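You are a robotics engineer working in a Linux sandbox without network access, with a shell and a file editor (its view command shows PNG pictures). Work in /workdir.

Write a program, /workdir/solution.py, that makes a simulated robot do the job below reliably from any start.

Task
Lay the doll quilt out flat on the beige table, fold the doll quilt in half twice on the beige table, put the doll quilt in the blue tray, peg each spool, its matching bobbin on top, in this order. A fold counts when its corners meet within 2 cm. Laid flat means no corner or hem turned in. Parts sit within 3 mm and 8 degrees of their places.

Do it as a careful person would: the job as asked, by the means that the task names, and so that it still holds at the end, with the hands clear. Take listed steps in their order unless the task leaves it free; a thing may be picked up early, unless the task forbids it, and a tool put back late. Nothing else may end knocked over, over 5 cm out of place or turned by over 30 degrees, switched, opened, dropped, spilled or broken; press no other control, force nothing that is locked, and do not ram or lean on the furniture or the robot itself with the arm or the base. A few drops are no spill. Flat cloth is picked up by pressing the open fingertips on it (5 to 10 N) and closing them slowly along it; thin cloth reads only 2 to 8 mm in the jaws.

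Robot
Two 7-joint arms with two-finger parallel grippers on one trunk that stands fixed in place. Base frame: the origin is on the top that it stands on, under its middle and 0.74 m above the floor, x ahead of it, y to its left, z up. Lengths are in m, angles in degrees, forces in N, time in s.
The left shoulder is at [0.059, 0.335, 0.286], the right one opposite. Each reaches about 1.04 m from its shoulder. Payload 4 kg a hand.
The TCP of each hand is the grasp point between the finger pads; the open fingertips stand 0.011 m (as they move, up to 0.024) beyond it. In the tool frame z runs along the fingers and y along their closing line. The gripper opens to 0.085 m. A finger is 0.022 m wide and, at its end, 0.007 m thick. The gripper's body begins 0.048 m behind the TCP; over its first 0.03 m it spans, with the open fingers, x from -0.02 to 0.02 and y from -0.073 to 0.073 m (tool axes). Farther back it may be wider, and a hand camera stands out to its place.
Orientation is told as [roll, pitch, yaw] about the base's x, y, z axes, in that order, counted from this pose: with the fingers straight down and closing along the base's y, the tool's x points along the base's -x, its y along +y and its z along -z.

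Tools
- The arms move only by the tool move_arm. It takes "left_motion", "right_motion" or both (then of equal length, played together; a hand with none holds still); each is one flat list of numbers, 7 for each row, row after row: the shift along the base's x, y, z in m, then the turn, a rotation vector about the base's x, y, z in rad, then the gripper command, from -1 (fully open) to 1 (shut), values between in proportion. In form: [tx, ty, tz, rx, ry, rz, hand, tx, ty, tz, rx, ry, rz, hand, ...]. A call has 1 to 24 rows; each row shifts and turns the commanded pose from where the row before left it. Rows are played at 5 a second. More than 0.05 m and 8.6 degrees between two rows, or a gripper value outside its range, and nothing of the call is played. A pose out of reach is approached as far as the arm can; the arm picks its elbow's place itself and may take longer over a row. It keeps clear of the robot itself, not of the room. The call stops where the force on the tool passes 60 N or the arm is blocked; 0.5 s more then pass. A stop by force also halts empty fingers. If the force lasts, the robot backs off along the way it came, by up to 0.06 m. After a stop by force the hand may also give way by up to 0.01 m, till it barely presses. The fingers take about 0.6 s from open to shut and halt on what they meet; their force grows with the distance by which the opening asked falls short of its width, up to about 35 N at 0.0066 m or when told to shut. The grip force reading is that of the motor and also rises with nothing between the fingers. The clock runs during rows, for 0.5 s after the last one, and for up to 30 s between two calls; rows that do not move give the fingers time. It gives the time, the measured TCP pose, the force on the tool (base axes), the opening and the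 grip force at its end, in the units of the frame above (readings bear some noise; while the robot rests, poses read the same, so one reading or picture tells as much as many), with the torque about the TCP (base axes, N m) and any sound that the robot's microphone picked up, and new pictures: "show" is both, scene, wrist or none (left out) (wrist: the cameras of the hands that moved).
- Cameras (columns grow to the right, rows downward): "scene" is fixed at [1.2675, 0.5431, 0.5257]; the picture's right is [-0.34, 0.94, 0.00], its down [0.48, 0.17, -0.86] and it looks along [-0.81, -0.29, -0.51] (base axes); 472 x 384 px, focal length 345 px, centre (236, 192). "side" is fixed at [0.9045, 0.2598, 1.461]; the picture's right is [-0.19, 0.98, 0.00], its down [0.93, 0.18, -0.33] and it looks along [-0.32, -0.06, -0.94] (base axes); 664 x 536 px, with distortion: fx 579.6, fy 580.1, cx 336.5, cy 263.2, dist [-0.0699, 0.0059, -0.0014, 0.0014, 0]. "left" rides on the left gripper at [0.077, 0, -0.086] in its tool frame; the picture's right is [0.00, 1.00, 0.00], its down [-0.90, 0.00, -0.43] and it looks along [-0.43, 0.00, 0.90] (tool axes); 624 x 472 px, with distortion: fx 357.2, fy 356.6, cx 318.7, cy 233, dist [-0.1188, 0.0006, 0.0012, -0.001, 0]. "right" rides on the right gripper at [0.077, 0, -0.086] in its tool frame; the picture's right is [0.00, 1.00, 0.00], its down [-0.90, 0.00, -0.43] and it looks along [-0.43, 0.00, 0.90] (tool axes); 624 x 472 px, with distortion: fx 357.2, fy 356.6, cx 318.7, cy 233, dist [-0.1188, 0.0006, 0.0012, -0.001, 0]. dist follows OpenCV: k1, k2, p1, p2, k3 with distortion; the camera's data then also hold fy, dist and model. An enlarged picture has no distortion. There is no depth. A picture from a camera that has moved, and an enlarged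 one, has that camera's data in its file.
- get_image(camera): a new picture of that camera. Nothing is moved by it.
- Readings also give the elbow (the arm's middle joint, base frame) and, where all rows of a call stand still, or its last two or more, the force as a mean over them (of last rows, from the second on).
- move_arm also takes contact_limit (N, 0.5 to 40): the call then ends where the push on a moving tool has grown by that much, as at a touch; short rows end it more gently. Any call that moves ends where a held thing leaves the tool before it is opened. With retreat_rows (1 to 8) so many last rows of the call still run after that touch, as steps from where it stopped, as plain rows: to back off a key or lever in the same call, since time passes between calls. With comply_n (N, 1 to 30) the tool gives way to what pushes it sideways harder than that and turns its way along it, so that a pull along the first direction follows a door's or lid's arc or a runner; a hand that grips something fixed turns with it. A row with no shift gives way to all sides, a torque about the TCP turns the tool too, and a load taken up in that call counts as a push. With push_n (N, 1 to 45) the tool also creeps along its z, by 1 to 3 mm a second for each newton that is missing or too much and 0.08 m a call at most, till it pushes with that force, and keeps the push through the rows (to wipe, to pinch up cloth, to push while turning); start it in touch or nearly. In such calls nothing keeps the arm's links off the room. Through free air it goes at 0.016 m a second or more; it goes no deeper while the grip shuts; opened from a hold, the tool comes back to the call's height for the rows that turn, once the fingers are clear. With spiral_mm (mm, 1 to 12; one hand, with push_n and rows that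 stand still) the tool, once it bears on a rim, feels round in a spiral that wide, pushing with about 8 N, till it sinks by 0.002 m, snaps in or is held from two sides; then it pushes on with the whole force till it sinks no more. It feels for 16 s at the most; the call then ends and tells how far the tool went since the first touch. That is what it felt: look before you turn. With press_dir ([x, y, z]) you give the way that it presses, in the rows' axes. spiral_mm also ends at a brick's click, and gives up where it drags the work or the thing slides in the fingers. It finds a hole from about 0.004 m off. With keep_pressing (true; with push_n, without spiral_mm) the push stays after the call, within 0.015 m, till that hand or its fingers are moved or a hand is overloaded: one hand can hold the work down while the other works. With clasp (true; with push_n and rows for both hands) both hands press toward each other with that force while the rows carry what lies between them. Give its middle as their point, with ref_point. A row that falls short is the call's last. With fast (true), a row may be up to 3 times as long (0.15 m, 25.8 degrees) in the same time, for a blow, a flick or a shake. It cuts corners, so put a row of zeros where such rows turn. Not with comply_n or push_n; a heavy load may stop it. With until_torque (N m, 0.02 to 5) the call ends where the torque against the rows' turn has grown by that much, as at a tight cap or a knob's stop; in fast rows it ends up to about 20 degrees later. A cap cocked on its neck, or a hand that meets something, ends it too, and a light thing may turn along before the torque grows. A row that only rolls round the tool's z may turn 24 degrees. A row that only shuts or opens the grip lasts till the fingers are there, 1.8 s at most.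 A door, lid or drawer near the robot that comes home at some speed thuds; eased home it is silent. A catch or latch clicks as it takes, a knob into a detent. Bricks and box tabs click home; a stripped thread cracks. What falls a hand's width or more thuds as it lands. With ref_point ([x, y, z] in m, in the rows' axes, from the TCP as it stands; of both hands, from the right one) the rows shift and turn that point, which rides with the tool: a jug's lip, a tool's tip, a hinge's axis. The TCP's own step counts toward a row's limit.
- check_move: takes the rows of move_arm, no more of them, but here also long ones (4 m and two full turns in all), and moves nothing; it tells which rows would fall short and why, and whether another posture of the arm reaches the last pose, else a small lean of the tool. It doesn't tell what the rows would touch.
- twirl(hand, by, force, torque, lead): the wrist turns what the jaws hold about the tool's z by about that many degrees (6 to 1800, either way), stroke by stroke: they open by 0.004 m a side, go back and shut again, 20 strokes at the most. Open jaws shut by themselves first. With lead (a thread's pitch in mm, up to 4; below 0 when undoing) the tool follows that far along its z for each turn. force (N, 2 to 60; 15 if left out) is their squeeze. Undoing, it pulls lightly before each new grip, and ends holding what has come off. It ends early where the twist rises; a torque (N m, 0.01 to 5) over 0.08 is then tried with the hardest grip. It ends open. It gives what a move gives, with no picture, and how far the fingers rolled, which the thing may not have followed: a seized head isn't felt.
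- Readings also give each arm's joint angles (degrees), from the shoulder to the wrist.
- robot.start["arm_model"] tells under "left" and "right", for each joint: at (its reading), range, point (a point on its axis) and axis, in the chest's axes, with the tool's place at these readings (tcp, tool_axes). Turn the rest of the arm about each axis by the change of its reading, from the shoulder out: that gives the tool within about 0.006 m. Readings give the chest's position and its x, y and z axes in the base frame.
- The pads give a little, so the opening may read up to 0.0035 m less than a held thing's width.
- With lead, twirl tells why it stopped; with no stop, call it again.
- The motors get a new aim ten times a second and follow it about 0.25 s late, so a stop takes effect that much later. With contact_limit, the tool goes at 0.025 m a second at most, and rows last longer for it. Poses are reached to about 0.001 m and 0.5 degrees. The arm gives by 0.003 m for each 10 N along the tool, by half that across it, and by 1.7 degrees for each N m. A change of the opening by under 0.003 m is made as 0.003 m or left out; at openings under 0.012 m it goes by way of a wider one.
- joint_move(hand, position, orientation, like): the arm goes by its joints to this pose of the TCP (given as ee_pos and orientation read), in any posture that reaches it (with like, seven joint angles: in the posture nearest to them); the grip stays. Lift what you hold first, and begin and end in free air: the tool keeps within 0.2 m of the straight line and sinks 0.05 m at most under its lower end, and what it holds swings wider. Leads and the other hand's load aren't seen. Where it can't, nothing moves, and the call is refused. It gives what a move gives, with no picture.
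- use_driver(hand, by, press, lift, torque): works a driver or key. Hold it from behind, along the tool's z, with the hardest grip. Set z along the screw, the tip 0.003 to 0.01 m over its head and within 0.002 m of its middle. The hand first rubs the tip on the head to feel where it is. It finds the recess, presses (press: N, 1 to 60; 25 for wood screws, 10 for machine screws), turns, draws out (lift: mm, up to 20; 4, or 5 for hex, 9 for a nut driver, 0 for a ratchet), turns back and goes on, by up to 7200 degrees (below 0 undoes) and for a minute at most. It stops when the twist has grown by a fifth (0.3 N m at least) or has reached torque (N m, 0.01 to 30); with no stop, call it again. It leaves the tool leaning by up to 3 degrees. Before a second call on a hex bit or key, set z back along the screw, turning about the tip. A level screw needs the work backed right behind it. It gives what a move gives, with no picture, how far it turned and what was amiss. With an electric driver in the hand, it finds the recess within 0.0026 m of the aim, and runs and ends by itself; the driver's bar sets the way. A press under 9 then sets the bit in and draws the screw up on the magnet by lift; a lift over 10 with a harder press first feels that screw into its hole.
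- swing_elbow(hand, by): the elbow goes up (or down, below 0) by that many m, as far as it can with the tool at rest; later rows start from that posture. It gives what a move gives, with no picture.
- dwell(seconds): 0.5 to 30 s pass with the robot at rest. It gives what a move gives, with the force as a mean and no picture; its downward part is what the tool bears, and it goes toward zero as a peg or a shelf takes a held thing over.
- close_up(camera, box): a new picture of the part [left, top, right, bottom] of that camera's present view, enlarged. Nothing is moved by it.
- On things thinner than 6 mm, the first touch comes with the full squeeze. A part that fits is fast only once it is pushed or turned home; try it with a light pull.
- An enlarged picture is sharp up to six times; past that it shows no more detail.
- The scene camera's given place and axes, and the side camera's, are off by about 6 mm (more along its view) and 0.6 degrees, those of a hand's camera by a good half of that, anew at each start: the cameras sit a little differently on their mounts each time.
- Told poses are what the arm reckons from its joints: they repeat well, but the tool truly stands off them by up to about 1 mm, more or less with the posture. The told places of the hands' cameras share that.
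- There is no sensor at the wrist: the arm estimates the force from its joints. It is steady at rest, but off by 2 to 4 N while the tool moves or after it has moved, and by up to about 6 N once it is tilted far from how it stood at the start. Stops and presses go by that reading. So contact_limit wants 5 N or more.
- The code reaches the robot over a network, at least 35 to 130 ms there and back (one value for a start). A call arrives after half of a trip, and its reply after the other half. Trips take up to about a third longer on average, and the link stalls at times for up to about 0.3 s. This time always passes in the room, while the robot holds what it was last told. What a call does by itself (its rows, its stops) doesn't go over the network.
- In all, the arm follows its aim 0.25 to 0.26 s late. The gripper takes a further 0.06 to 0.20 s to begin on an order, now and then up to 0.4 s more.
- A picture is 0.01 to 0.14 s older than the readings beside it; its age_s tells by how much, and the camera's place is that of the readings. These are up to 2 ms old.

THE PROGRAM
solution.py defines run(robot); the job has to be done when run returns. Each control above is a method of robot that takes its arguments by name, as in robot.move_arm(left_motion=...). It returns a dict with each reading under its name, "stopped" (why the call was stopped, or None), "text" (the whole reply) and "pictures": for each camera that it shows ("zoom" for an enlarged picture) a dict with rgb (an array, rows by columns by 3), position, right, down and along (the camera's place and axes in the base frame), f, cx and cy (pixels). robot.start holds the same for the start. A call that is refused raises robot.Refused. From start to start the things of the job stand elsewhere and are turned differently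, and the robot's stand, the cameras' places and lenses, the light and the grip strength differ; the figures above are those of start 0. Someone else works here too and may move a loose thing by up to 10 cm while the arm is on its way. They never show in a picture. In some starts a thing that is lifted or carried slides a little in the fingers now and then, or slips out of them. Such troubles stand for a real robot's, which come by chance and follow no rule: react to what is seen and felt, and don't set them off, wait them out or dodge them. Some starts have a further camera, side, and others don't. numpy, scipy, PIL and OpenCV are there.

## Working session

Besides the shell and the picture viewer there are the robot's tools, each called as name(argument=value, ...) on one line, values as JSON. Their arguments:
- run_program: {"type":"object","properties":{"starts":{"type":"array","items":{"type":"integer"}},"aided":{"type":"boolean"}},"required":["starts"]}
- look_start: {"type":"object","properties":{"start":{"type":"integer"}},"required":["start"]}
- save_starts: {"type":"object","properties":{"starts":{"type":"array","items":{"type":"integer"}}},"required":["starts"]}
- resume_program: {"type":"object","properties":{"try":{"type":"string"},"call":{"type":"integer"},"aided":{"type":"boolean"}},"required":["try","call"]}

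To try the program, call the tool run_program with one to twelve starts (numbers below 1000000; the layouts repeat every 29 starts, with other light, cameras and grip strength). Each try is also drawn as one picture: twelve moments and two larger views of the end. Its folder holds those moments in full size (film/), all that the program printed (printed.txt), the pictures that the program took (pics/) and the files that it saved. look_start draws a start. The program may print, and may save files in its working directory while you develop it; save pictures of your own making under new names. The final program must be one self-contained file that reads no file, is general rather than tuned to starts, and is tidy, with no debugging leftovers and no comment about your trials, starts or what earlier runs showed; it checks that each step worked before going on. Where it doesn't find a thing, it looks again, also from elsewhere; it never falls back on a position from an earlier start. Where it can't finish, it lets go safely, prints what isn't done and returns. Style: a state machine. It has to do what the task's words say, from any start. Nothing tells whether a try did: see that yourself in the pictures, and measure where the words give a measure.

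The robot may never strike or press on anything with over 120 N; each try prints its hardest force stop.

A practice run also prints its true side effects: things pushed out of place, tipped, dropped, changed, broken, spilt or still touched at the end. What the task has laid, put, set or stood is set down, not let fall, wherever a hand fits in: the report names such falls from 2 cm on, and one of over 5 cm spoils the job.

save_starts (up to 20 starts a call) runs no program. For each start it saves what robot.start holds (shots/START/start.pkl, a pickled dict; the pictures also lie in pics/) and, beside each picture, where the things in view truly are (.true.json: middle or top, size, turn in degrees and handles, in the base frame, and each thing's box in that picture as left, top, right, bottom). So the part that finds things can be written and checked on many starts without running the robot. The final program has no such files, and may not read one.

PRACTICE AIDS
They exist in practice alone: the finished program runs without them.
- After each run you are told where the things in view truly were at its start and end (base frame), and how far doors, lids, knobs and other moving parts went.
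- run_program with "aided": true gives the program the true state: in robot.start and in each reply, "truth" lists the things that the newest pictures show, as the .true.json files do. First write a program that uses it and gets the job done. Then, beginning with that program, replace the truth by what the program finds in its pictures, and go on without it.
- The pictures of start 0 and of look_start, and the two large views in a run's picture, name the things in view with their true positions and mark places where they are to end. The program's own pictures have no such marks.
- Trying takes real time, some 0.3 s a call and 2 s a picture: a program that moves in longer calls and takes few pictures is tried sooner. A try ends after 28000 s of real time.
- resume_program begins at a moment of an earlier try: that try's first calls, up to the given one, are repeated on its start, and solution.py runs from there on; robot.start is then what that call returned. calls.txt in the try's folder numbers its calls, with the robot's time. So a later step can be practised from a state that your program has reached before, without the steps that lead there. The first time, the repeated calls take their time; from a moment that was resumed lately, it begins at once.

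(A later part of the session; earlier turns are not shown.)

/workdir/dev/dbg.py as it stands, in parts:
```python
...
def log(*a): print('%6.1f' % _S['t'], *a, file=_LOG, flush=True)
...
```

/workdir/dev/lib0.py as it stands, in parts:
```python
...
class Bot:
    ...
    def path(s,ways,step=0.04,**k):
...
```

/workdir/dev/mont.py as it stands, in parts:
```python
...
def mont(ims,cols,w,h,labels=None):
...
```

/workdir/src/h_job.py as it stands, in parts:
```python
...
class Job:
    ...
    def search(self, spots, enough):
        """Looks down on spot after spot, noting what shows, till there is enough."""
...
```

run_program(starts=[0,1,2,3,4,5,6,7,9,13,18,23], aided=true)

```text
start 0: the program ran to its end; ended at 584 s after 267 calls; force stops 0; side effects: none; picture: runs/053_start0/film.png
truly, at the start (base frame, m): doll quilt middle [0.53, 0.477, 0.019], its own corners [[0.569, 0.499, 0.003], [0.582, 0.421, 0.001], [0.423, 0.541, 0.001], [0.497, 0.623, 0.001]], 26% lying open; beige table top [0.172, 0.082, 0.0], turned 45.0 degrees; basket top [0.26, -0.167, 0.004], turned 35.0 degrees; peg stand middle [0.693, 0.369, 0.042], turned 70.0 degrees; teal quilting spool middle [0.627, 0.167, 0.022], turned -77.0 degrees; teal bobbin middle [0.885, 0.338, 0.006], turned -5.0 degrees; orange quilting spool middle [0.774, 0.284, 0.03], turned 47.0 degrees; orange bobbin middle [0.785, 0.217, 0.014], turned 47.0 degrees; blue tray middle [0.26, -0.167, 0.02], turned 35.0 degrees
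truly, at the end (base frame, m): doll quilt middle [0.259, -0.179, 0.011], its own corners [[0.258, -0.282, 0.007], [0.251, -0.285, 0.006], [0.234, -0.294, 0.007], [0.252, -0.28, 0.006]], 25% lying open; beige table top [0.172, 0.082, 0.0], turned 45.0 degrees; basket top [0.26, -0.167, 0.004], turned 35.0 degrees; peg stand middle [0.693, 0.369, 0.042], turned 70.0 degrees; teal quilting spool middle [0.721, 0.23, 0.03], turned -71.0 degrees; teal bobbin middle [0.885, 0.338, 0.006], turned -5.0 degrees; orange quilting spool middle [0.774, 0.284, 0.03], turned 47.0 degrees; orange bobbin middle [0.785, 0.217, 0.014], turned 47.0 degrees; blue tray middle [0.26, -0.167, 0.02], turned 35.0 degrees
lay the quilt out flat: stopped in row 3 (left hand): the held thing left the tool; the commanded pose is now the measured one
Not done: peg the spools and bobbins; see that the spools and bobbins sit on their pegs

start 1: the program ran to its end; ended at 493 s after 224 calls; force stops 0; side effects: none; picture: runs/053_start1/film.png
truly, at the start (base frame, m): doll quilt middle [0.49, 0.496, 0.022], its own corners [[0.538, 0.517, 0.001], [0.542, 0.433, 0.001], [0.38, 0.54, 0.001], [0.505, 0.637, 0.002]], 27% lying open; beige table top [0.172, 0.082, 0.0], turned 45.0 degrees; basket top [0.22, -0.191, 0.004], turned 35.0 degrees; peg stand middle [0.665, 0.346, 0.042], turned 39.0 degrees; teal quilting spool middle [0.917, 0.311, 0.022], turned 156.0 degrees; teal bobbin middle [0.698, 0.194, 0.014], turned 106.0 degrees; orange quilting spool middle [0.767, 0.275, 0.03], turned 52.0 degrees; orange bobbin middle [0.783, 0.209, 0.014], turned 52.0 degrees; blue tray middle [0.22, -0.191, 0.02], turned 35.0 degrees
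truly, at the end (base frame, m): doll quilt middle [0.22, -0.196, 0.013], its own corners [[0.224, -0.294, 0.005], [0.229, -0.3, 0.024], [0.202, -0.309, 0.005], [0.215, -0.293, 0.007]], 23% lying open; beige table top [0.172, 0.082, 0.0], turned 45.0 degrees; basket top [0.22, -0.191, 0.004], turned 35.0 degrees; peg stand middle [0.665, 0.346, 0.042], turned 39.0 degrees; teal quilting spool middle [0.917, 0.311, 0.022], turned 156.0 degrees; teal bobbin middle [0.698, 0.194, 0.014], turned 106.0 degrees; orange quilting spool middle [0.767, 0.275, 0.03], turned 52.0 degrees; orange bobbin middle [0.783, 0.209, 0.014], turned 52.0 degrees; blue tray middle [0.22, -0.191, 0.02], turned 35.0 degrees
Not done: peg the spools and bobbins; see that the spools and bobbins sit on their pegs

start 2: the program ran to its end; ended at 696 s after 347 calls; force stops 0; side effects: none; picture: runs/053_start2/film.png
truly, at the start (base frame, m): doll quilt middle [0.535, 0.447, 0.016], its own corners [[0.569, 0.455, 0.006], [0.591, 0.393, 0.001], [0.407, 0.473, 0.008], [0.51, 0.605, 0.002]], 31% lying open; beige table top [0.172, 0.082, 0.0], turned 45.0 degrees; basket top [0.236, -0.164, 0.004], turned 22.0 degrees; peg stand middle [0.696, 0.374, 0.042], turned 57.0 degrees; teal quilting spool middle [0.895, 0.327, 0.022], turned -23.0 degrees; teal bobbin middle [0.633, 0.239, 0.006], turned -6.0 degrees; orange quilting spool middle [0.782, 0.276, 0.03], turned 39.0 degrees; orange bobbin middle [0.784, 0.207, 0.014], turned 39.0 degrees; blue tray middle [0.236, -0.164, 0.02], turned 22.0 degrees
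truly, at the end (base frame, m): doll quilt middle [0.413, 0.196, 0.004], its own corners [[0.41, -0.028, 0.01], [0.217, 0.187, 0.028], [0.424, 0.413, 0.005], [0.627, 0.202, 0.017]], 87% lying open; beige table top [0.172, 0.082, 0.0], turned 45.0 degrees; basket top [0.236, -0.164, 0.004], turned 22.0 degrees; peg stand middle [0.696, 0.374, 0.042], turned 57.0 degrees; teal quilting spool middle [0.895, 0.327, 0.022], turned -23.0 degrees; teal bobbin middle [0.719, 0.22, 0.014], turned -7.0 degrees; orange quilting spool middle [0.782, 0.276, 0.03], turned 39.0 degrees; orange bobbin middle [0.784, 0.207, 0.014], turned 39.0 degrees; blue tray middle [0.236, -0.164, 0.02], turned 22.0 degrees
lay the quilt out flat: stopped in row 4 (right hand): the held thing left the tool; the commanded pose is now the measured one
Not done: lay the quilt out flat; fold the quilt in half; fold the quilt in half again; put the quilt in the tray; see that the quilt lies folded in the tray; peg the spools and bobbins; see that the spools and bobbins sit on their pegs

start 3: the program ran to its end; ended at 366 s after 187 calls; force stops 0; side effects: none; picture: runs/053_start3/film.png
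truly, at the start (base frame, m): doll quilt middle [0.556, 0.447, 0.018], its own corners [[0.602, 0.45, 0.001], [0.617, 0.371, 0.001], [0.421, 0.398, 0.001], [0.503, 0.602, 0.001]], 33% lying open; beige table top [0.172, 0.082, 0.0], turned 45.0 degrees; basket top [0.268, -0.142, 0.004], turned 47.0 degrees; peg stand middle [0.683, 0.322, 0.042], turned 47.0 degrees; teal quilting spool middle [0.73, 0.183, 0.03], turned 53.0 degrees; teal bobbin middle [0.792, 0.423, 0.006], turned -108.0 degrees; orange quilting spool middle [0.779, 0.28, 0.03], turned 44.0 degrees; orange bobbin middle [0.786, 0.212, 0.014], turned 44.0 degrees; blue tray middle [0.268, -0.142, 0.02], turned 47.0 degrees
truly, at the end (base frame, m): doll quilt middle [0.273, -0.149, 0.012], its own corners [[0.289, -0.255, 0.005], [0.267, -0.262, 0.008], [0.299, -0.259, 0.01], [0.284, -0.242, 0.005]], 26% lying open; beige table top [0.172, 0.082, 0.0], turned 45.0 degrees; basket top [0.268, -0.142, 0.004], turned 47.0 degrees; peg stand middle [0.683, 0.322, 0.042], turned 47.0 degrees; teal quilting spool middle [0.73, 0.183, 0.03], turned 53.0 degrees; teal bobbin middle [0.792, 0.423, 0.006], turned -108.0 degrees; orange quilting spool middle [0.779, 0.28, 0.03], turned 44.0 degrees; orange bobbin middle [0.786, 0.212, 0.014], turned 44.0 degrees; blue tray middle [0.268, -0.142, 0.02], turned 47.0 degrees
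Not done: peg the spools and bobbins; see that the spools and bobbins sit on their pegs

start 4: the program ran to its end; ended at 309 s after 141 calls; force stops 0; side effects: none; picture: runs/053_start4/film.png
truly, at the start (base frame, m): doll quilt middle [0.54, 0.442, 0.02], its own corners [[0.581, 0.455, 0.001], [0.582, 0.329, 0.001], [0.417, 0.462, 0.004], [0.532, 0.6, 0.001]], 31% lying open; beige table top [0.172, 0.082, 0.0], turned 45.0 degrees; basket top [0.224, -0.158, 0.004], turned 43.0 degrees; peg stand middle [0.658, 0.334, 0.042], turned 38.0 degrees; teal quilting spool middle [0.842, 0.289, 0.03], turned -169.0 degrees; teal bobbin middle [0.632, 0.051, 0.006], turned 83.0 degrees; orange quilting spool middle [0.773, 0.288, 0.03], turned 44.0 degrees; orange bobbin middle [0.781, 0.22, 0.014], turned 44.0 degrees; blue tray middle [0.224, -0.158, 0.02], turned 43.0 degrees
truly, at the end (base frame, m): doll quilt middle [0.216, -0.165, 0.015], its own corners [[0.211, -0.242, 0.005], [0.212, -0.233, 0.006], [0.217, -0.275, 0.005], [0.215, -0.276, 0.005]], 23% lying open; beige table top [0.172, 0.082, 0.0], turned 45.0 degrees; basket top [0.224, -0.158, 0.004], turned 43.0 degrees; peg stand middle [0.658, 0.334, 0.042], turned 38.0 degrees; teal quilting spool middle [0.842, 0.289, 0.03], turned -169.0 degrees; teal bobbin middle [0.719, 0.22, 0.014], turned 99.0 degrees; orange quilting spool middle [0.773, 0.288, 0.03], turned 44.0 degrees; orange bobbin middle [0.781, 0.22, 0.014], turned 44.0 degrees; blue tray middle [0.224, -0.158, 0.02], turned 43.0 degrees
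Not done: peg the spools and bobbins; see that the spools and bobbins sit on their pegs

start 5: the program ran to its end; ended at 687 s after 321 calls; force stops 0; side effects: none; picture: runs/053_start5/film.png
truly, at the start (base frame, m): doll quilt middle [0.518, 0.475, 0.017], its own corners [[0.559, 0.481, 0.001], [0.547, 0.397, 0.001], [0.402, 0.548, 0.001], [0.576, 0.619, 0.002]], 29% lying open; beige table top [0.172, 0.082, 0.0], turned 45.0 degrees; basket top [0.269, -0.157, 0.004], turned 45.0 degrees; peg stand middle [0.685, 0.319, 0.042], turned 40.0 degrees; teal quilting spool middle [0.717, 0.188, 0.03], turned 56.0 degrees; teal bobbin middle [0.655, 0.472, 0.006], turned 141.0 degrees; orange quilting spool middle [0.776, 0.282, 0.03], turned 45.0 degrees; orange bobbin middle [0.784, 0.214, 0.014], turned 45.0 degrees; blue tray middle [0.269, -0.157, 0.02], turned 45.0 degrees
truly, at the end (base frame, m): doll quilt middle [0.402, 0.078, 0.009], its own corners [[0.458, 0.109, 0.009], [0.294, 0.205, 0.01], [0.325, 0.212, 0.003], [0.484, 0.054, 0.001]], 32% lying open; beige table top [0.172, 0.082, 0.0], turned 45.0 degrees; basket top [0.269, -0.157, 0.004], turned 45.0 degrees; peg stand middle [0.685, 0.319, 0.042], turned 40.0 degrees; teal quilting spool middle [0.717, 0.188, 0.03], turned 56.0 degrees; teal bobbin middle [0.655, 0.472, 0.006], turned 141.0 degrees; orange quilting spool middle [0.776, 0.282, 0.03], turned 45.0 degrees; orange bobbin middle [0.784, 0.214, 0.014], turned 45.0 degrees; blue tray middle [0.269, -0.157, 0.02], turned 45.0 degrees
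Not done: lay the quilt out flat; fold the quilt in half; fold the quilt in half again; put the quilt in the tray; see that the quilt lies folded in the tray; peg the spools and bobbins; see that the spools and bobbins sit on their pegs

start 6: the program ran to its end; ended at 405 s after 185 calls; force stops 0; side effects: none; picture: runs/053_start6/film.png
truly, at the start (base frame, m): doll quilt middle [0.589, 0.515, 0.021], its own corners [[0.622, 0.528, 0.001], [0.616, 0.432, 0.001], [0.449, 0.504, 0.001], [0.593, 0.672, 0.001]], 30% lying open; beige table top [0.172, 0.082, 0.0], turned 45.0 degrees; basket top [0.228, -0.183, 0.004], turned 59.0 degrees; peg stand middle [0.653, 0.353, 0.042], turned 42.0 degrees; teal quilting spool middle [0.755, 0.406, 0.022], turned -101.0 degrees; teal bobbin middle [0.497, 0.252, 0.006], turned 105.0 degrees; orange quilting spool middle [0.779, 0.289, 0.03], turned 45.0 degrees; orange bobbin middle [0.787, 0.221, 0.014], turned 45.0 degrees; blue tray middle [0.228, -0.183, 0.02], turned 59.0 degrees
truly, at the end (base frame, m): doll quilt middle [0.236, -0.189, 0.016], its own corners [[0.285, -0.274, 0.005], [0.265, -0.293, 0.005], [0.262, -0.292, 0.005], [0.269, -0.27, 0.005]], 22% lying open; beige table top [0.172, 0.082, 0.0], turned 45.0 degrees; basket top [0.228, -0.183, 0.004], turned 59.0 degrees; peg stand middle [0.653, 0.353, 0.042], turned 42.0 degrees; teal quilting spool middle [0.755, 0.406, 0.022], turned -101.0 degrees; teal bobbin middle [0.55, 0.39, 0.006], turned 121.0 degrees; orange quilting spool middle [0.779, 0.289, 0.03], turned 45.0 degrees; orange bobbin middle [0.787, 0.221, 0.014], turned 45.0 degrees; blue tray middle [0.228, -0.183, 0.02], turned 59.0 degrees
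lay the quilt out flat: stopped in row 3 (left hand): the held thing left the tool; the commanded pose is now the measured one
Not done: peg the spools and bobbins; see that the spools and bobbins sit on their pegs

start 7: the program ran to its end; ended at 707 s after 297 calls; force stops 0; side effects: none; picture: runs/053_start7/film.png
truly, at the start (base frame, m): doll quilt middle [0.512, 0.44, 0.022], its own corners [[0.539, 0.43, 0.005], [0.549, 0.35, 0.001], [0.412, 0.477, 0.001], [0.537, 0.59, 0.001]], 28% lying open; beige table top [0.172, 0.082, 0.0], turned 45.0 degrees; basket top [0.238, -0.106, 0.004], turned 60.0 degrees; peg stand middle [0.673, 0.329, 0.042], turned 56.0 degrees; teal quilting spool middle [0.821, 0.175, 0.022], turned -26.0 degrees; teal bobbin middle [0.678, 0.473, 0.006], turned -171.0 degrees; orange quilting spool middle [0.779, 0.289, 0.03], turned 45.0 degrees; orange bobbin middle [0.787, 0.221, 0.014], turned 45.0 degrees; blue tray middle [0.238, -0.106, 0.02], turned 60.0 degrees
truly, at the end (base frame, m): doll quilt middle [0.219, -0.126, 0.012], its own corners [[0.262, -0.217, 0.012], [0.252, -0.195, 0.005], [0.263, -0.189, 0.014], [0.261, -0.219, 0.015]], 24% lying open; beige table top [0.172, 0.082, 0.0], turned 45.0 degrees; basket top [0.23, -0.115, 0.004], turned 58.0 degrees; peg stand middle [0.673, 0.329, 0.042], turned 56.0 degrees; teal quilting spool middle [0.821, 0.175, 0.022], turned -26.0 degrees; teal bobbin middle [0.678, 0.473, 0.006], turned -171.0 degrees; orange quilting spool middle [0.779, 0.289, 0.03], turned 45.0 degrees; orange bobbin middle [0.787, 0.221, 0.014], turned 45.0 degrees; blue tray middle [0.23, -0.115, 0.02], turned 58.0 degrees
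Not done: peg the spools and bobbins; see that the spools and bobbins sit on their pegs

start 9: the program ran to its end; ended at 676 s after 329 calls; force stops 0; side effects: none; picture: runs/053_start9/film.png
truly, at the start (base frame, m): doll quilt middle [0.567, 0.51, 0.017], its own corners [[0.605, 0.537, 0.001], [0.624, 0.43, 0.001], [0.422, 0.529, 0.001], [0.551, 0.659, 0.002]], 27% lying open; beige table top [0.172, 0.082, 0.0], turned 45.0 degrees; basket top [0.211, -0.131, 0.004], turned 77.0 degrees; peg stand middle [0.634, 0.337, 0.042], turned 59.0 degrees; teal quilting spool middle [0.751, 0.199, 0.03], turned 72.0 degrees; teal bobbin middle [0.732, 0.279, 0.014], turned 52.0 degrees; orange quilting spool middle [0.778, 0.296, 0.03], turned 48.0 degrees; orange bobbin middle [0.79, 0.229, 0.014], turned 48.0 degrees; blue tray middle [0.211, -0.131, 0.02], turned 77.0 degrees
truly, at the end (base frame, m): doll quilt middle [0.42, 0.154, 0.001], its own corners [[0.656, 0.159, 0.001], [0.435, -0.067, 0.012], [0.184, 0.144, 0.004], [0.41, 0.387, 0.008]], 98% lying open; beige table top [0.172, 0.082, 0.0], turned 45.0 degrees; basket top [0.211, -0.131, 0.004], turned 77.0 degrees; peg stand middle [0.634, 0.337, 0.042], turned 59.0 degrees; teal quilting spool middle [0.751, 0.199, 0.03], turned 72.0 degrees; teal bobbin middle [0.732, 0.279, 0.014], turned 52.0 degrees; orange quilting spool middle [0.778, 0.296, 0.03], turned 48.0 degrees; orange bobbin middle [0.79, 0.229, 0.014], turned 48.0 degrees; blue tray middle [0.211, -0.131, 0.02], turned 77.0 degrees
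lay the quilt out flat: the left hand has no cloth
Not done: lay the quilt out flat; fold the quilt in half; fold the quilt in half again; put the quilt in the tray; see that the quilt lies folded in the tray; peg the spools and bobbins; see that the spools and bobbins sit on their pegs

start 13: the program ran to its end; ended at 289 s after 140 calls; force stops 0; side effects: none; picture: runs/053_start13/film.png
truly, at the start (base frame, m): doll quilt middle [0.503, 0.514, 0.017], its own corners [[0.537, 0.526, 0.001], [0.531, 0.442, 0.001], [0.372, 0.6, 0.001], [0.54, 0.656, 0.001]], 28% lying open; beige table top [0.172, 0.082, 0.0], turned 45.0 degrees; basket top [0.206, -0.147, 0.004], turned 24.0 degrees; peg stand middle [0.668, 0.347, 0.042], turned 54.0 degrees; teal quilting spool middle [0.77, 0.444, 0.022], turned -152.0 degrees; teal bobbin middle [0.769, 0.169, 0.014], turned 176.0 degrees; orange quilting spool middle [0.779, 0.284, 0.03], turned 45.0 degrees; orange bobbin middle [0.787, 0.217, 0.014], turned 45.0 degrees; blue tray middle [0.206, -0.147, 0.02], turned 24.0 degrees
truly, at the end (base frame, m): doll quilt middle [0.193, -0.155, 0.01], its own corners [[0.163, -0.269, 0.012], [0.167, -0.238, 0.008], [0.152, -0.249, 0.012], [0.163, -0.265, 0.016]], 26% lying open; beige table top [0.172, 0.082, 0.0], turned 45.0 degrees; basket top [0.206, -0.147, 0.004], turned 24.0 degrees; peg stand middle [0.668, 0.347, 0.042], turned 54.0 degrees; teal quilting spool middle [0.77, 0.444, 0.022], turned -152.0 degrees; teal bobbin middle [0.769, 0.169, 0.014], turned 176.0 degrees; orange quilting spool middle [0.779, 0.284, 0.03], turned 45.0 degrees; orange bobbin middle [0.787, 0.217, 0.014], turned 45.0 degrees; blue tray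 middle [0.206, -0.147, 0.02], turned 24.0 degrees
Not done: peg the spools and bobbins; see that the spools and bobbins sit on their pegs

start 18: the program ran to its end; ended at 630 s after 306 calls; force stops 0; side effects: none; picture: runs/053_start18/film.png
truly, at the start (base frame, m): doll quilt middle [0.553, 0.446, 0.021], its own corners [[0.593, 0.469, 0.001], [0.584, 0.377, 0.001], [0.448, 0.509, 0.003], [0.599, 0.592, 0.002]], 29% lying open; beige table top [0.172, 0.082, 0.0], turned 45.0 degrees; basket top [0.236, -0.192, 0.004], turned 39.0 degrees; peg stand middle [0.682, 0.361, 0.042], turned 35.0 degrees; teal quilting spool middle [0.782, 0.363, 0.013], turned -161.0 degrees; teal bobbin middle [0.755, 0.162, 0.014], turned -110.0 degrees; orange quilting spool middle [0.782, 0.283, 0.03], turned 40.0 degrees; orange bobbin middle [0.784, 0.215, 0.014], turned 40.0 degrees; blue tray middle [0.236, -0.192, 0.02], turned 39.0 degrees
truly, at the end (base frame, m): doll quilt middle [0.233, -0.196, 0.01], its own corners [[0.209, -0.301, 0.013], [0.229, -0.299, 0.016], [0.217, -0.307, 0.005], [0.212, -0.309, 0.007]], 24% lying open; beige table top [0.172, 0.082, 0.0], turned 45.0 degrees; basket top [0.236, -0.192, 0.004], turned 39.0 degrees; peg stand middle [0.682, 0.361, 0.042], turned 35.0 degrees; teal quilting spool middle [0.782, 0.363, 0.013], turned -161.0 degrees; teal bobbin middle [0.755, 0.162, 0.014], turned -110.0 degrees; orange quilting spool middle [0.782, 0.283, 0.03], turned 40.0 degrees; orange bobbin middle [0.784, 0.215, 0.014], turned 40.0 degrees; blue tray middle [0.236, -0.192, 0.02], turned 39.0 degrees
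Not done: peg the spools and bobbins; see that the spools and bobbins sit on their pegs

start 23: the program ran to its end; ended at 253 s after 121 calls; force stops 0; side effects: none; picture: runs/053_start23/film.png
truly, at the start (base frame, m): doll quilt middle [0.528, 0.452, 0.019], its own corners [[0.562, 0.46, 0.001], [0.578, 0.383, 0.001], [0.394, 0.448, 0.001], [0.484, 0.609, 0.001]], 31% lying open; beige table top [0.172, 0.082, 0.0], turned 45.0 degrees; basket top [0.254, -0.142, 0.004], turned 28.0 degrees; peg stand middle [0.678, 0.351, 0.042], turned 36.0 degrees; teal quilting spool middle [0.473, 0.231, 0.022], turned -85.0 degrees; teal bobbin middle [0.759, 0.156, 0.01], turned 28.0 degrees; orange quilting spool middle [0.789, 0.306, 0.03], turned 41.0 degrees; orange bobbin middle [0.793, 0.238, 0.014], turned 41.0 degrees; blue tray middle [0.254, -0.142, 0.02], turned 28.0 degrees
truly, at the end (base frame, m): doll quilt middle [0.253, -0.145, 0.011], its own corners [[0.234, -0.253, 0.008], [0.201, -0.233, 0.005], [0.205, -0.241, 0.006], [0.203, -0.244, 0.007]], 24% lying open; beige table top [0.172, 0.082, 0.0], turned 45.0 degrees; basket top [0.254, -0.142, 0.004], turned 28.0 degrees; peg stand middle [0.678, 0.351, 0.042], turned 36.0 degrees; teal quilting spool middle [0.72, 0.249, 0.03], turned -79.0 degrees; teal bobbin middle [0.759, 0.156, 0.01], turned 28.0 degrees; orange quilting spool middle [0.789, 0.306, 0.03], turned 41.0 degrees; orange bobbin middle [0.793, 0.238, 0.014], turned 41.0 degrees; blue tray middle [0.254, -0.142, 0.02], turned 28.0 degrees
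Not done: peg the spools and bobbins; see that the spools and bobbins sit on their pegs
```

```bash
cd /workdir; dev/fl.sh 053
```

```text
053_start0: SURVEY@0 CLEAR@7 .24 D .21 D .32 L(.285,1.0) .33 L(.316,1.0) <stopped in row 3 (left hand): the held thing left the tool; > .19 D .29 L(.296,0.59) .36 L(.285,0.92) .75 S .92 W .92 S .96 W .97 L(.295,1.0) .79 L(.322,1.0) .83 S .97 W .98F FOLD_ONCE@226 FOLD_TWICE@235 .49 [343x166 12] STOW@248 .25 [171x173 12] CHECK_TRAY@263 .24 [171x176 27] 583.7 END real 1620 calls 267
053_start1: SURVEY@0 CLEAR@7 .26 D .23 D .24 D .23 D .32 L(.36,0.45) .39 L(.298,1.0) .79 S .85 L(.289,1.0) .80 S .84 L(.312,1.0) .83 S .97 W .97F FOLD_ONCE@183 FOLD_TWICE@192 .49 [344x167 26] STOW@205 .24 [173x167 30] CHECK_TRAY@220 .23 [157x175 34] 492.9 END real 1512 calls 224
053_start13: SURVEY@0 CLEAR@6 .27 D .31 L(.408,0.77) .41 L(.29,1.0) .41 L(.306,1.0) .79 S .95 S .96F FOLD_ONCE@99 FOLD_TWICE@108 .49 [340x168 9] STOW@121 .25 [177x171 23] CHECK_TRAY@136 .25 [165x188 32] 289.2 END real 929 calls 140
053_start18: SURVEY@0 CLEAR@7 .29 D .30 L(.251,0.0) .44 L(.322,1.0) .84 S .97F FOLD_ONCE@66 FOLD_TWICE@75 .49 [339x167 10] STOW@88 .25 [168x196 59] .25 D .28 L(.249,0.18) .37 L(.301,0.87) .46 D .27 L(.306,0.54) .34 L(.269,0.86) .33 L(.308,0.85) .29 L(.337,0.84) .67 L(.325,1.0) .80 S .94 S .96F FOLD_ONCE@265 FOLD_TWICE@274 .48 [344x167 13] STOW@287 .22 [178x162 44] CHECK_TRAY@302 .23 [164x170 22] 630.4 END real 2016 calls 306
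053_start2: SURVEY@0 CLEAR@7 .29 D .31 L(.261,0.02) .39 L(.278,0.0) .43 D .37 L(.335,0.0) .47 L(.291,1.0) <stopped in row 4 (right hand): the held thing left the tool;> .24 D .36 L(.285,0.43) .33 L(.249,0.74) .57 L(.23,0.76) .57 L(.236,1.0) .66 L(.269,0.96) .70 L(.292,0.93) .71 L(.288,1.0) .79 S .85 L(.277,1.0) .73 D .46 L(.297,0.07) .46 L(.302,1.0) .77 L(.287,1.0) 696.1 END real 2225 calls 347
053_start23: SURVEY@0 CLEAR@7 .30 D .29 L(.258,0.01) .44 L(.324,1.0) .81 S .96F FOLD_ONCE@79 FOLD_TWICE@88 .48 [336x169 4] STOW@101 .24 [183x172 33] CHECK_TRAY@116 .22 [167x182 39] 253.3 END real 836 calls 121
053_start3: SURVEY@0 CLEAR@7 .32 D .39 L(.271,1.0) .76 L(.285,1.0) .73 L(.33,1.0) .78 S .79 L(.332,1.0) .81 S .81 L(.333,1.0) .83 S 1.00F FOLD_ONCE@146 FOLD_TWICE@155 .50 [344x168 6] STOW@168 .25 [180x172 24] CHECK_TRAY@183 .23 [168x178 32] 366.4 END real 1138 calls 187
053_start4: SURVEY@0 CLEAR@7 .30 D .23 D .41 L(.269,0.03) .59 L(.322,1.0) .83 S .97F FOLD_ONCE@98 FOLD_TWICE@107 .49 [342x167 5] STOW@121 .24 [173x168 17] CHECK_TRAY@136 .22 [153x173 43] 309.2 END real 1007 calls 141
053_start5: SURVEY@0 CLEAR@7 .28 D .29 L(.267,0.06) .45 L(.32,1.0) .76 S .77 L(.333,1.0) .80 S .96F FOLD_ONCE@98 FOLD_TWICE@107 .49 [338x167 6] STOW@120 .29 [205x212 100] .29 D .32 D .22 D .37 L(.295,0.11) .49 L(.256,0.95) .81 S .90 L(.329,1.0) .77 S .78 L(.332,1.0) .81 S .98F FOLD_ONCE@269 FOLD_TWICE@278 .49 [340x167 11] STOW@291 .24 [181x172 29] .24 D .42 D 687.3 END real 1987 calls 321
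053_start6: SURVEY@0 CLEAR@7 .28 D .36 L(.322,0.53) .46 L(.284,1.0) <stopped in row 3 (left hand): the held thing left the tool; > .28 D .25 D .38 L(.282,0.83) .51 L(.294,1.0) .86 S .97F FOLD_ONCE@143 FOLD_TWICE@152 .49 [338x169 7] STOW@165 .24 [175x162 24] CHECK_TRAY@180 .21 [146x178 29] 405.0 END real 1325 calls 185
053_start7: SURVEY@0 CLEAR@7 .27 D .27 D .35 L(.233,1.0) .28 L(.37,0.4) .44 L(.276,1.0) .71 L(.302,1.0) .82 S .97F FOLD_ONCE@116 FOLD_TWICE@125 .48 [340x165 7] STOW@138 .25 [200x163 88] .25 D .19 D .18 D .23 D .26 D .46 L(.313,0.12) .65 L(.328,1.0) .77 S .96F FOLD_ONCE@255 FOLD_TWICE@264 .48 [336x170 4] STOW@277 .25 [172x186 59] CHECK_TRAY@292 .24 [158x180 30] 706.9 END real 2132 calls 297
053_start9: SURVEY@0 CLEAR@13 .26 D .37 D .38 L(.293,0.99) <the left hand has no cloth> .37 L(.29,1.0) .30 L(.308,0.92) .34 D .25 L(.246,0.34) .31 L(.266,1.0) .83 S .96F FOLD_ONCE@164 FOLD_TWICE@173 .48 [340x165 7] STOW@186 .27 [180x204 101] .27 D .29 D .36 L(.263,0.97) .50 L(.246,0.69) .74 S .90 S .96 S .96 L(.306,0.92) .82 S .97 S 676.1 END real 1969 calls 329
```

```bash
cd /workdir; for s in 0 4 23 3 7 9 5; do echo "--- $s"; grep -e REL -e '== FOLD' -e '== STOW' runs/053_start$s/log.txt | head -17 | cut -c8-150 | sed 's/real.*//'; done
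```

```text
--- 0
== FOLD_ONCE  
REL touch    [(167, 163, 1), (164, -159, 1), (-168, -172, 4), (-156, 159, 19)] all 475 top 19 gaps 0.0504 0.0504
REL closed   [(147, 169, 1), (144, -163, 1), (-148, -173, 3), (-138, 158, 20)] all 453 top 20 gaps 0.0021 0.0021
REL carried  [(147, 167, 1), (146, -162, 1), (144, -174, 1), (144, 162, 1)] all 342 top 24 gaps 0.0021 0.0021
REL released [(148, 167, 1), (146, -162, 1), (144, -174, 1), (144, 163, 1)] all 342 top 17 gaps 0.05 0.0508
== FOLD_TWICE  
REL touch    [(173, -74, 1), (-157, -77, 1), (-169, -75, 1), (168, -70, 1)] all 342 top 15 gaps 0.0853 0.0853
REL closed   [(134, -78, 1), (-111, -85, 1), (-127, -84, 1), (134, -74, 1)] all 262 top 36 gaps 0.0032 0.0036
REL carried  [(-17, -78, 54), (-25, -80, 77), (-27, -78, 53), (-26, -73, 55)] all 24 top 215 gaps 0.0032 0.0036
REL carried  [(-121, -80, 1), (-121, -82, 1), (-132, -82, 3), (-126, -73, 1)] all 11 top 39 gaps 0.0032 0.004
REL released [(-121, -79, 1), (-122, -82, 1), (-133, -81, 2), (-126, -73, 1)] all 12 top 27 gaps 0.0353 0.0349
== STOW  
REL touch    [(-124, -84, 1), (-124, -86, 1), (-137, -86, 3), (-128, -78, 1)] all 13 top 28 gaps 0.0703 0.0708
REL closed   [(-91, -83, 1), (-94, -86, 1), (-111, -85, 2), (-95, -77, 1)] all 21 top 47 gaps 0.0076 0.0076
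REL carried  [(-34, -84, 77), (-36, -80, 88), (-42, -84, 66), (-36, -66, 82)] all 25 top 213 gaps 0.0027 0.0071
REL carried  [(-96, -94, 6), (-105, -93, 6), (-124, -90, 7), (-100, -89, 6)] all 28 top 57 gaps 0.0027 0.0071
REL released [(-103, -93, 7), (-110, -91, 6), (-129, -89, 7), (-107, -88, 6)] all 27 top 38 gaps 0.0349 0.0353
--- 4
== FOLD_ONCE  
REL touch    [(163, 165, 4), (-165, 164, 1), (-166, -161, 7), (163, -171, 1)] all 470 top 10 gaps 0.0503 0.0503
REL closed   [(146, 164, 4), (-146, 167, 1), (-148, -168, 4), (145, -173, 1)] all 450 top 17 gaps 0.0019 0.0019
REL carried  [(151, 163, 4), (147, 165, 2), (144, -169, 1), (148, -173, 1)] all 339 top 23 gaps 0.0019 0.0019
REL released [(151, 163, 4), (148, 166, 2), (144, -169, 1), (148, -172, 1)] all 339 top 16 gaps 0.0496 0.0507
== FOLD_TWICE  
REL touch    [(166, -78, 5), (169, -75, 2), (-165, -70, 1), (-168, -73, 1)] all 338 top 13 gaps 0.0851 0.0851
REL closed   [(111, -93, 5), (130, -79, 1), (-130, -75, 1), (-131, -77, 1)] all 262 top 37 gaps 0.0059 0.003
REL carried  [(10, -76, 58), (-3, -65, 51), (-22, -73, 57), (-23, -74, 61)] all 34 top 215 gaps 0.0033 0.003
REL carried  [(-135, -78, 1), (-145, -64, 1), (-148, -72, 1), (-149, -69, 1)] all 17 top 40 gaps 0.003 0.003
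REL released [(-135, -77, 1), (-145, -64, 1), (-148, -72, 1), (-149, -69, 1)] all 17 top 23 gaps 0.0348 0.0348
== STOW  
REL touch    [(-126, -89, 1), (-137, -77, 1), (-140, -85, 1), (-140, -82, 1)] all 17 top 23 gaps 0.0703 0.0703
REL closed   [(-103, -83, 1), (-115, -70, 1), (-116, -76, 1), (-115, -75, 2)] all 17 top 36 gaps 0.0044 0.0037
REL carried  [(-14, -43, 29), (-17, -60, 61), (-32, -79, 67), (-35, -73, 70)] all 55 top 207 gaps 0.0044 0.0037
REL carried  [(-102, -51, 5), (-95, -46, 6), (-120, -79, 5), (-123, -78, 5)] all 42 top 49 gaps 0.0044 0.0037
REL released [(-104, -51, 5), (-97, -45, 6), (-123, -79, 5), (-125, -78, 5)] all 43 top 34 gaps 0.0355 0.0355
--- 23
== FOLD_ONCE  
REL touch    [(162, -166, 2), (170, 162, 1), (-164, 162, 6), (-163, -169, 1)] all 471 top 12 gaps 0.0503 0.05
REL closed   [(143, -170, 2), (151, 164, 1), (-145, 164, 6), (-146, -169, 1)] all 448 top 18 gaps 0.0031 0.0024
REL carried  [(145, -169, 4), (151, 165, 1), (147, 165, 1), (145, -169, 1)] all 336 top 23 gaps 0.002 0.0024
REL released [(145, -168, 4), (151, 164, 1), (147, 165, 1), (145, -170, 1)] all 336 top 12 gaps 0.0507 0.0503
== FOLD_TWICE  
REL touch    [(-160, -75, 4), (172, -77, 1), (172, -73, 1), (-162, -74, 1)] all 336 top 12 gaps 0.0853 0.0853
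REL closed   [(-107, -80, 5), (132, -78, 1), (133, -76, 1), (-127, -72, 2)] all 261 top 36 gaps 0.0031 0.0031
REL carried  [(-23, -91, 90), (-7, -77, 53), (-17, -77, 53), (-15, -70, 52)] all 44 top 215 gaps 0.0027 0.0031
REL carried  [(-121, -89, 3), (-134, -69, 1), (-140, -64, 2), (-149, -68, 1)] all 35 top 37 gaps 0.0041 0.0037
REL released [(-122, -87, 4), (-134, -68, 1), (-140, -65, 3), (-148, -68, 1)] all 33 top 31 gaps 0.0347 0.0357
== STOW  
REL touch    [(-123, -88, 5), (-132, -69, 1), (-138, -65, 2), (-146, -69, 1)] all 31 top 28 gaps 0.0704 0.0704
REL closed   [(-94, -84, 5), (-107, -65, 1), (-111, -62, 1), (-118, -66, 1)] all 30 top 42 gaps 0.0075 0.0051
REL carried  [(-39, -88, 93), (-32, -61, 60), (-35, -67, 64), (-36, -63, 66)] all 43 top 210 gaps 0.0068 0.0048
REL carried  [(-101, -91, 9), (-121, -56, 5), (-122, -66, 6), (-125, -68, 7)] all 40 top 53 gaps 0.0068 0.0048
REL released [(-105, -89, 8), (-124, -55, 5), (-125, -64, 6), (-128, -66, 7)] all 39 top 40 gaps 0.0347 0.0347
--- 3
== FOLD_ONCE  
REL touch    [(-167, 169, 1), (-168, -169, 1), (165, -166, 7), (170, 164, 1)] all 476 top 7 gaps 0.0506 0.0499
REL closed   [(-147, 169, 1), (-148, -169, 1), (146, -168, 7), (149, 166, 1)] all 449 top 17 gaps 0.0019 0.0019
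REL carried  [(147, 169, 1), (148, -169, 2), (148, -168, 8), (151, 166, 1)] all 339 top 24 gaps 0.0019 0.0019
REL released [(147, 169, 1), (148, -169, 2), (148, -167, 8), (152, 165, 1)] all 339 top 13 gaps 0.0506 0.0496
== FOLD_TWICE  
REL touch    [(173, -78, 1), (-165, -73, 2), (-163, -73, 8), (169, -83, 1)] all 339 top 12 gaps 0.0851 0.0851
REL closed   [(134, -80, 1), (-121, -85, 3), (-108, -90, 8), (131, -83, 2)] all 257 top 36 gaps 0.0067 0.0032
REL carried  [(-15, -79, 49), (-28, -82, 59), (-31, -90, 73), (-14, -77, 51)] all 31 top 213 gaps 0.0045 0.0032
REL carried  [(-141, -82, 1), (-144, -81, 4), (-126, -97, 6), (-122, -81, 1)] all 25 top 35 gaps 0.0045 0.0032
REL released [(-142, -81, 1), (-144, -81, 4), (-125, -96, 7), (-122, -82, 1)] all 24 top 34 gaps 0.0352 0.0352
== STOW  
REL touch    [(-140, -85, 1), (-142, -85, 5), (-123, -101, 7), (-119, -85, 1)] all 24 top 36 gaps 0.0701 0.0704
REL closed   [(-115, -83, 1), (-116, -83, 4), (-96, -96, 8), (-94, -86, 1)] all 25 top 50 gaps 0.0045 0.007
REL carried  [(-15, -83, 62), (-37, -78, 64), (-32, -97, 88), (-20, -72, 46)] all 50 top 216 gaps 0.0045 0.0035
REL carried  [(-104, -94, 5), (-124, -83, 8), (-100, -104, 10), (-100, -80, 5)] all 32 top 63 gaps 0.0045 0.0035
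REL released [(-104, -93, 5), (-125, -82, 8), (-100, -103, 10), (-98, -81, 5)] all 32 top 35 gaps 0.0352 0.0355
--- 7
== FOLD_ONCE  
REL touch    [(-165, 164, 4), (-160, -170, 1), (166, -167, 8), (167, 162, 1)] all 469 top 8 gaps 0.0505 0.0505
REL closed   [(-143, 167, 4), (-143, -168, 1), (149, -169, 8), (147, 165, 1)] all 446 top 21 gaps 0.004 0.0025
REL carried  [(141, 172, 1), (150, -164, 4), (149, -169, 6), (144, 166, 1)] all 342 top 25 gaps 0.0025 0.0025
REL released [(141, 171, 1), (149, -165, 4), (148, -170, 6), (146, 165, 1)] all 342 top 17 gaps 0.05 0.05
== FOLD_TWICE  
REL touch    [(176, -72, 1), (-160, -74, 4), (-165, -73, 6), (170, -76, 1)] all 342 top 16 gaps 0.0853 0.0853
REL closed   [(147, -52, 1), (-121, -82, 4), (-126, -82, 6), (136, -61, 1)] all 276 top 35 gaps 0.0027 0.0107
REL carried  [(-21, -23, 35), (-36, -66, 57), (-40, -75, 60), (-14, -42, 52)] all 60 top 214 gaps 0.0027 0.0105
REL carried  [(-138, 8, 1), (-145, -60, 1), (-148, -72, 5), (-119, -40, 3)] all 82 top 37 gaps 0.0027 0.0105
REL released [(-133, 23, 1), (-142, -54, 2), (-146, -64, 7), (-115, -33, 2)] all 88 top 37 gaps 0.0348 0.0355
== STOW  
== FOLD_ONCE  
REL touch    [(-166, -162, 1), (-164, 157, 12), (161, 162, 1), (165, -171, 3)] all 466 top 12 gaps 0.0505 0.0505
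REL closed   [(-149, -170, 1), (-145, 162, 13), (144, 162, 1), (147, -170, 3)] all 444 top 18 gaps 0.002 0.0025
REL carried  [(149, -170, 2), (148, 163, 1), (149, 161, 4), (151, -170, 5)] all 334 top 22 gaps 0.002 0.0025
REL released [(149, -170, 3), (148, 162, 1), (149, 161, 4), (151, -170, 5)] all 334 top 10 gaps 0.0508 0.0495
--- 9
== FOLD_ONCE  
REL touch    [(-163, 159, 1), (159, 164, 2), (166, -165, 1), (-163, -166, 1)] all 464 top 7 gaps 0.0504 0.0504
REL closed   [(-139, 167, 1), (144, 166, 2), (148, -165, 1), (-146, -164, 1)] all 441 top 21 gaps 0.0048 0.002
REL carried  [(133, 172, 5), (139, 168, 6), (151, -163, 1), (145, -160, 1)] all 336 top 23 gaps 0.002 0.002
REL released [(137, 169, 4), (143, 165, 5), (150, -163, 1), (145, -160, 1)] all 333 top 20 gaps 0.0504 0.0504
== FOLD_TWICE  
REL touch    [(172, -61, 4), (169, -66, 5), (-155, -73, 1), (-152, -68, 1)] all 329 top 20 gaps 0.0851 0.0851
REL closed   [(148, -49, 4), (128, -68, 3), (-117, -72, 2), (-115, -64, 1)] all 267 top 41 gaps 0.0028 0.0028
REL carried  [(-36, -20, 16), (-19, -67, 54), (-46, -67, 83), (-42, -58, 79)] all 82 top 220 gaps 0.0028 0.0028
REL carried  [(-182, -19, 1), (-85, -40, 1), (-127, -72, 5), (-129, -59, 1)] all 99 top 44 gaps 0.0028 0.0028
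REL released [(-185, -23, 1), (-85, -41, 1), (-128, -76, 2), (-131, -63, 1)] all 101 top 38 gaps 0.0347 0.0347
== STOW  
--- 5
== FOLD_ONCE  
REL touch    [(165, -165, 1), (158, 167, 5), (-161, 163, 5), (-169, -165, 1)] all 467 top 14 gaps 0.0503 0.0503
REL closed   [(145, -167, 1), (141, 165, 5), (-147, 167, 5), (-150, -167, 1)] all 444 top 18 gaps 0.0024 0.0024
REL carried  [(148, -166, 2), (145, 165, 5), (149, 162, 1), (147, -167, 1)] all 333 top 24 gaps 0.0024 0.0024
REL released [(149, -166, 2), (145, 166, 5), (149, 163, 1), (148, -166, 1)] all 333 top 14 gaps 0.05 0.0496
== FOLD_TWICE  
REL touch    [(-158, -78, 2), (173, -73, 5), (171, -77, 1), (-159, -77, 1)] all 333 top 14 gaps 0.0853 0.0853
REL closed   [(-120, -77, 1), (136, -74, 6), (136, -78, 1), (-122, -76, 1)] all 259 top 35 gaps 0.0112 0.0085
REL carried  [(-25, -71, 68), (-8, -77, 58), (5, 13, 1), (-16, 3, 19)] all 113 top 217 gaps 0.0105 0.0024
REL carried  [(-132, -74, 2), (-122, -66, 1), (-176, 16, 1), (-181, 4, 16)] all 101 top 39 gaps 0.0105 0.0024
REL released [(-132, -75, 2), (-121, -66, 1), (-176, 15, 1), (-181, 3, 16)] all 100 top 31 gaps 0.0354 0.0357
== STOW  
== FOLD_ONCE  
REL touch    [(164, 164, 7), (-166, 164, 8), (-165, -167, 3), (164, -172, 8)] all 472 top 9 gaps 0.0503 0.05
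REL closed   [(145, 165, 7), (-146, 166, 8), (-147, -167, 4), (145, -170, 8)] all 446 top 17 gaps 0.0024 0.002
REL carried  [(149, 166, 8), (150, 162, 1), (144, -171, 1), (149, -169, 12)] all 338 top 24 gaps 0.0024 0.002
REL released [(149, 165, 8), (150, 161, 1), (143, -172, 1), (148, -169, 11)] all 338 top 15 gaps 0.05 0.0503
```

```bash
cd /workdir; cat > dev/fm.py <<'E'
import sys,glob,re,cv2,numpy as np
sys.path.insert(0,'/workdir/dev'); from mont import mont
# fm.py run size : plans after fold 2 and in the tray
run,size=sys.argv[1],int(sys.argv[2]); ims=[];lab=[]
for d in sorted(glob.glob('/workdir/runs/%s_start*'%run)):
    st=None
    for l in open(d+'/log.txt'):
        m=re.search(r'== (\S+)',l); st=m.group(1) if m else st
        m=re.search(r'pic v(\d+)',l)
        if m: n=m.group(1)
        m=re.search(r'quilt area.*all (\d+)',l)
        if m and st in sys.argv[3:]:
            ims.append(cv2.imread(d+'/q%s.jpg'%n)[130:-130,130:-130]); lab.append('%s %s %s'%(d.split('start')[1],st[:2],m.group(1)))
cv2.imwrite('/tmp/m.png',mont(ims,6,size,size,lab))
E
python3 dev/fm.py 053 300 STOW CHECK_TRAY
```

```text
(no output)
```

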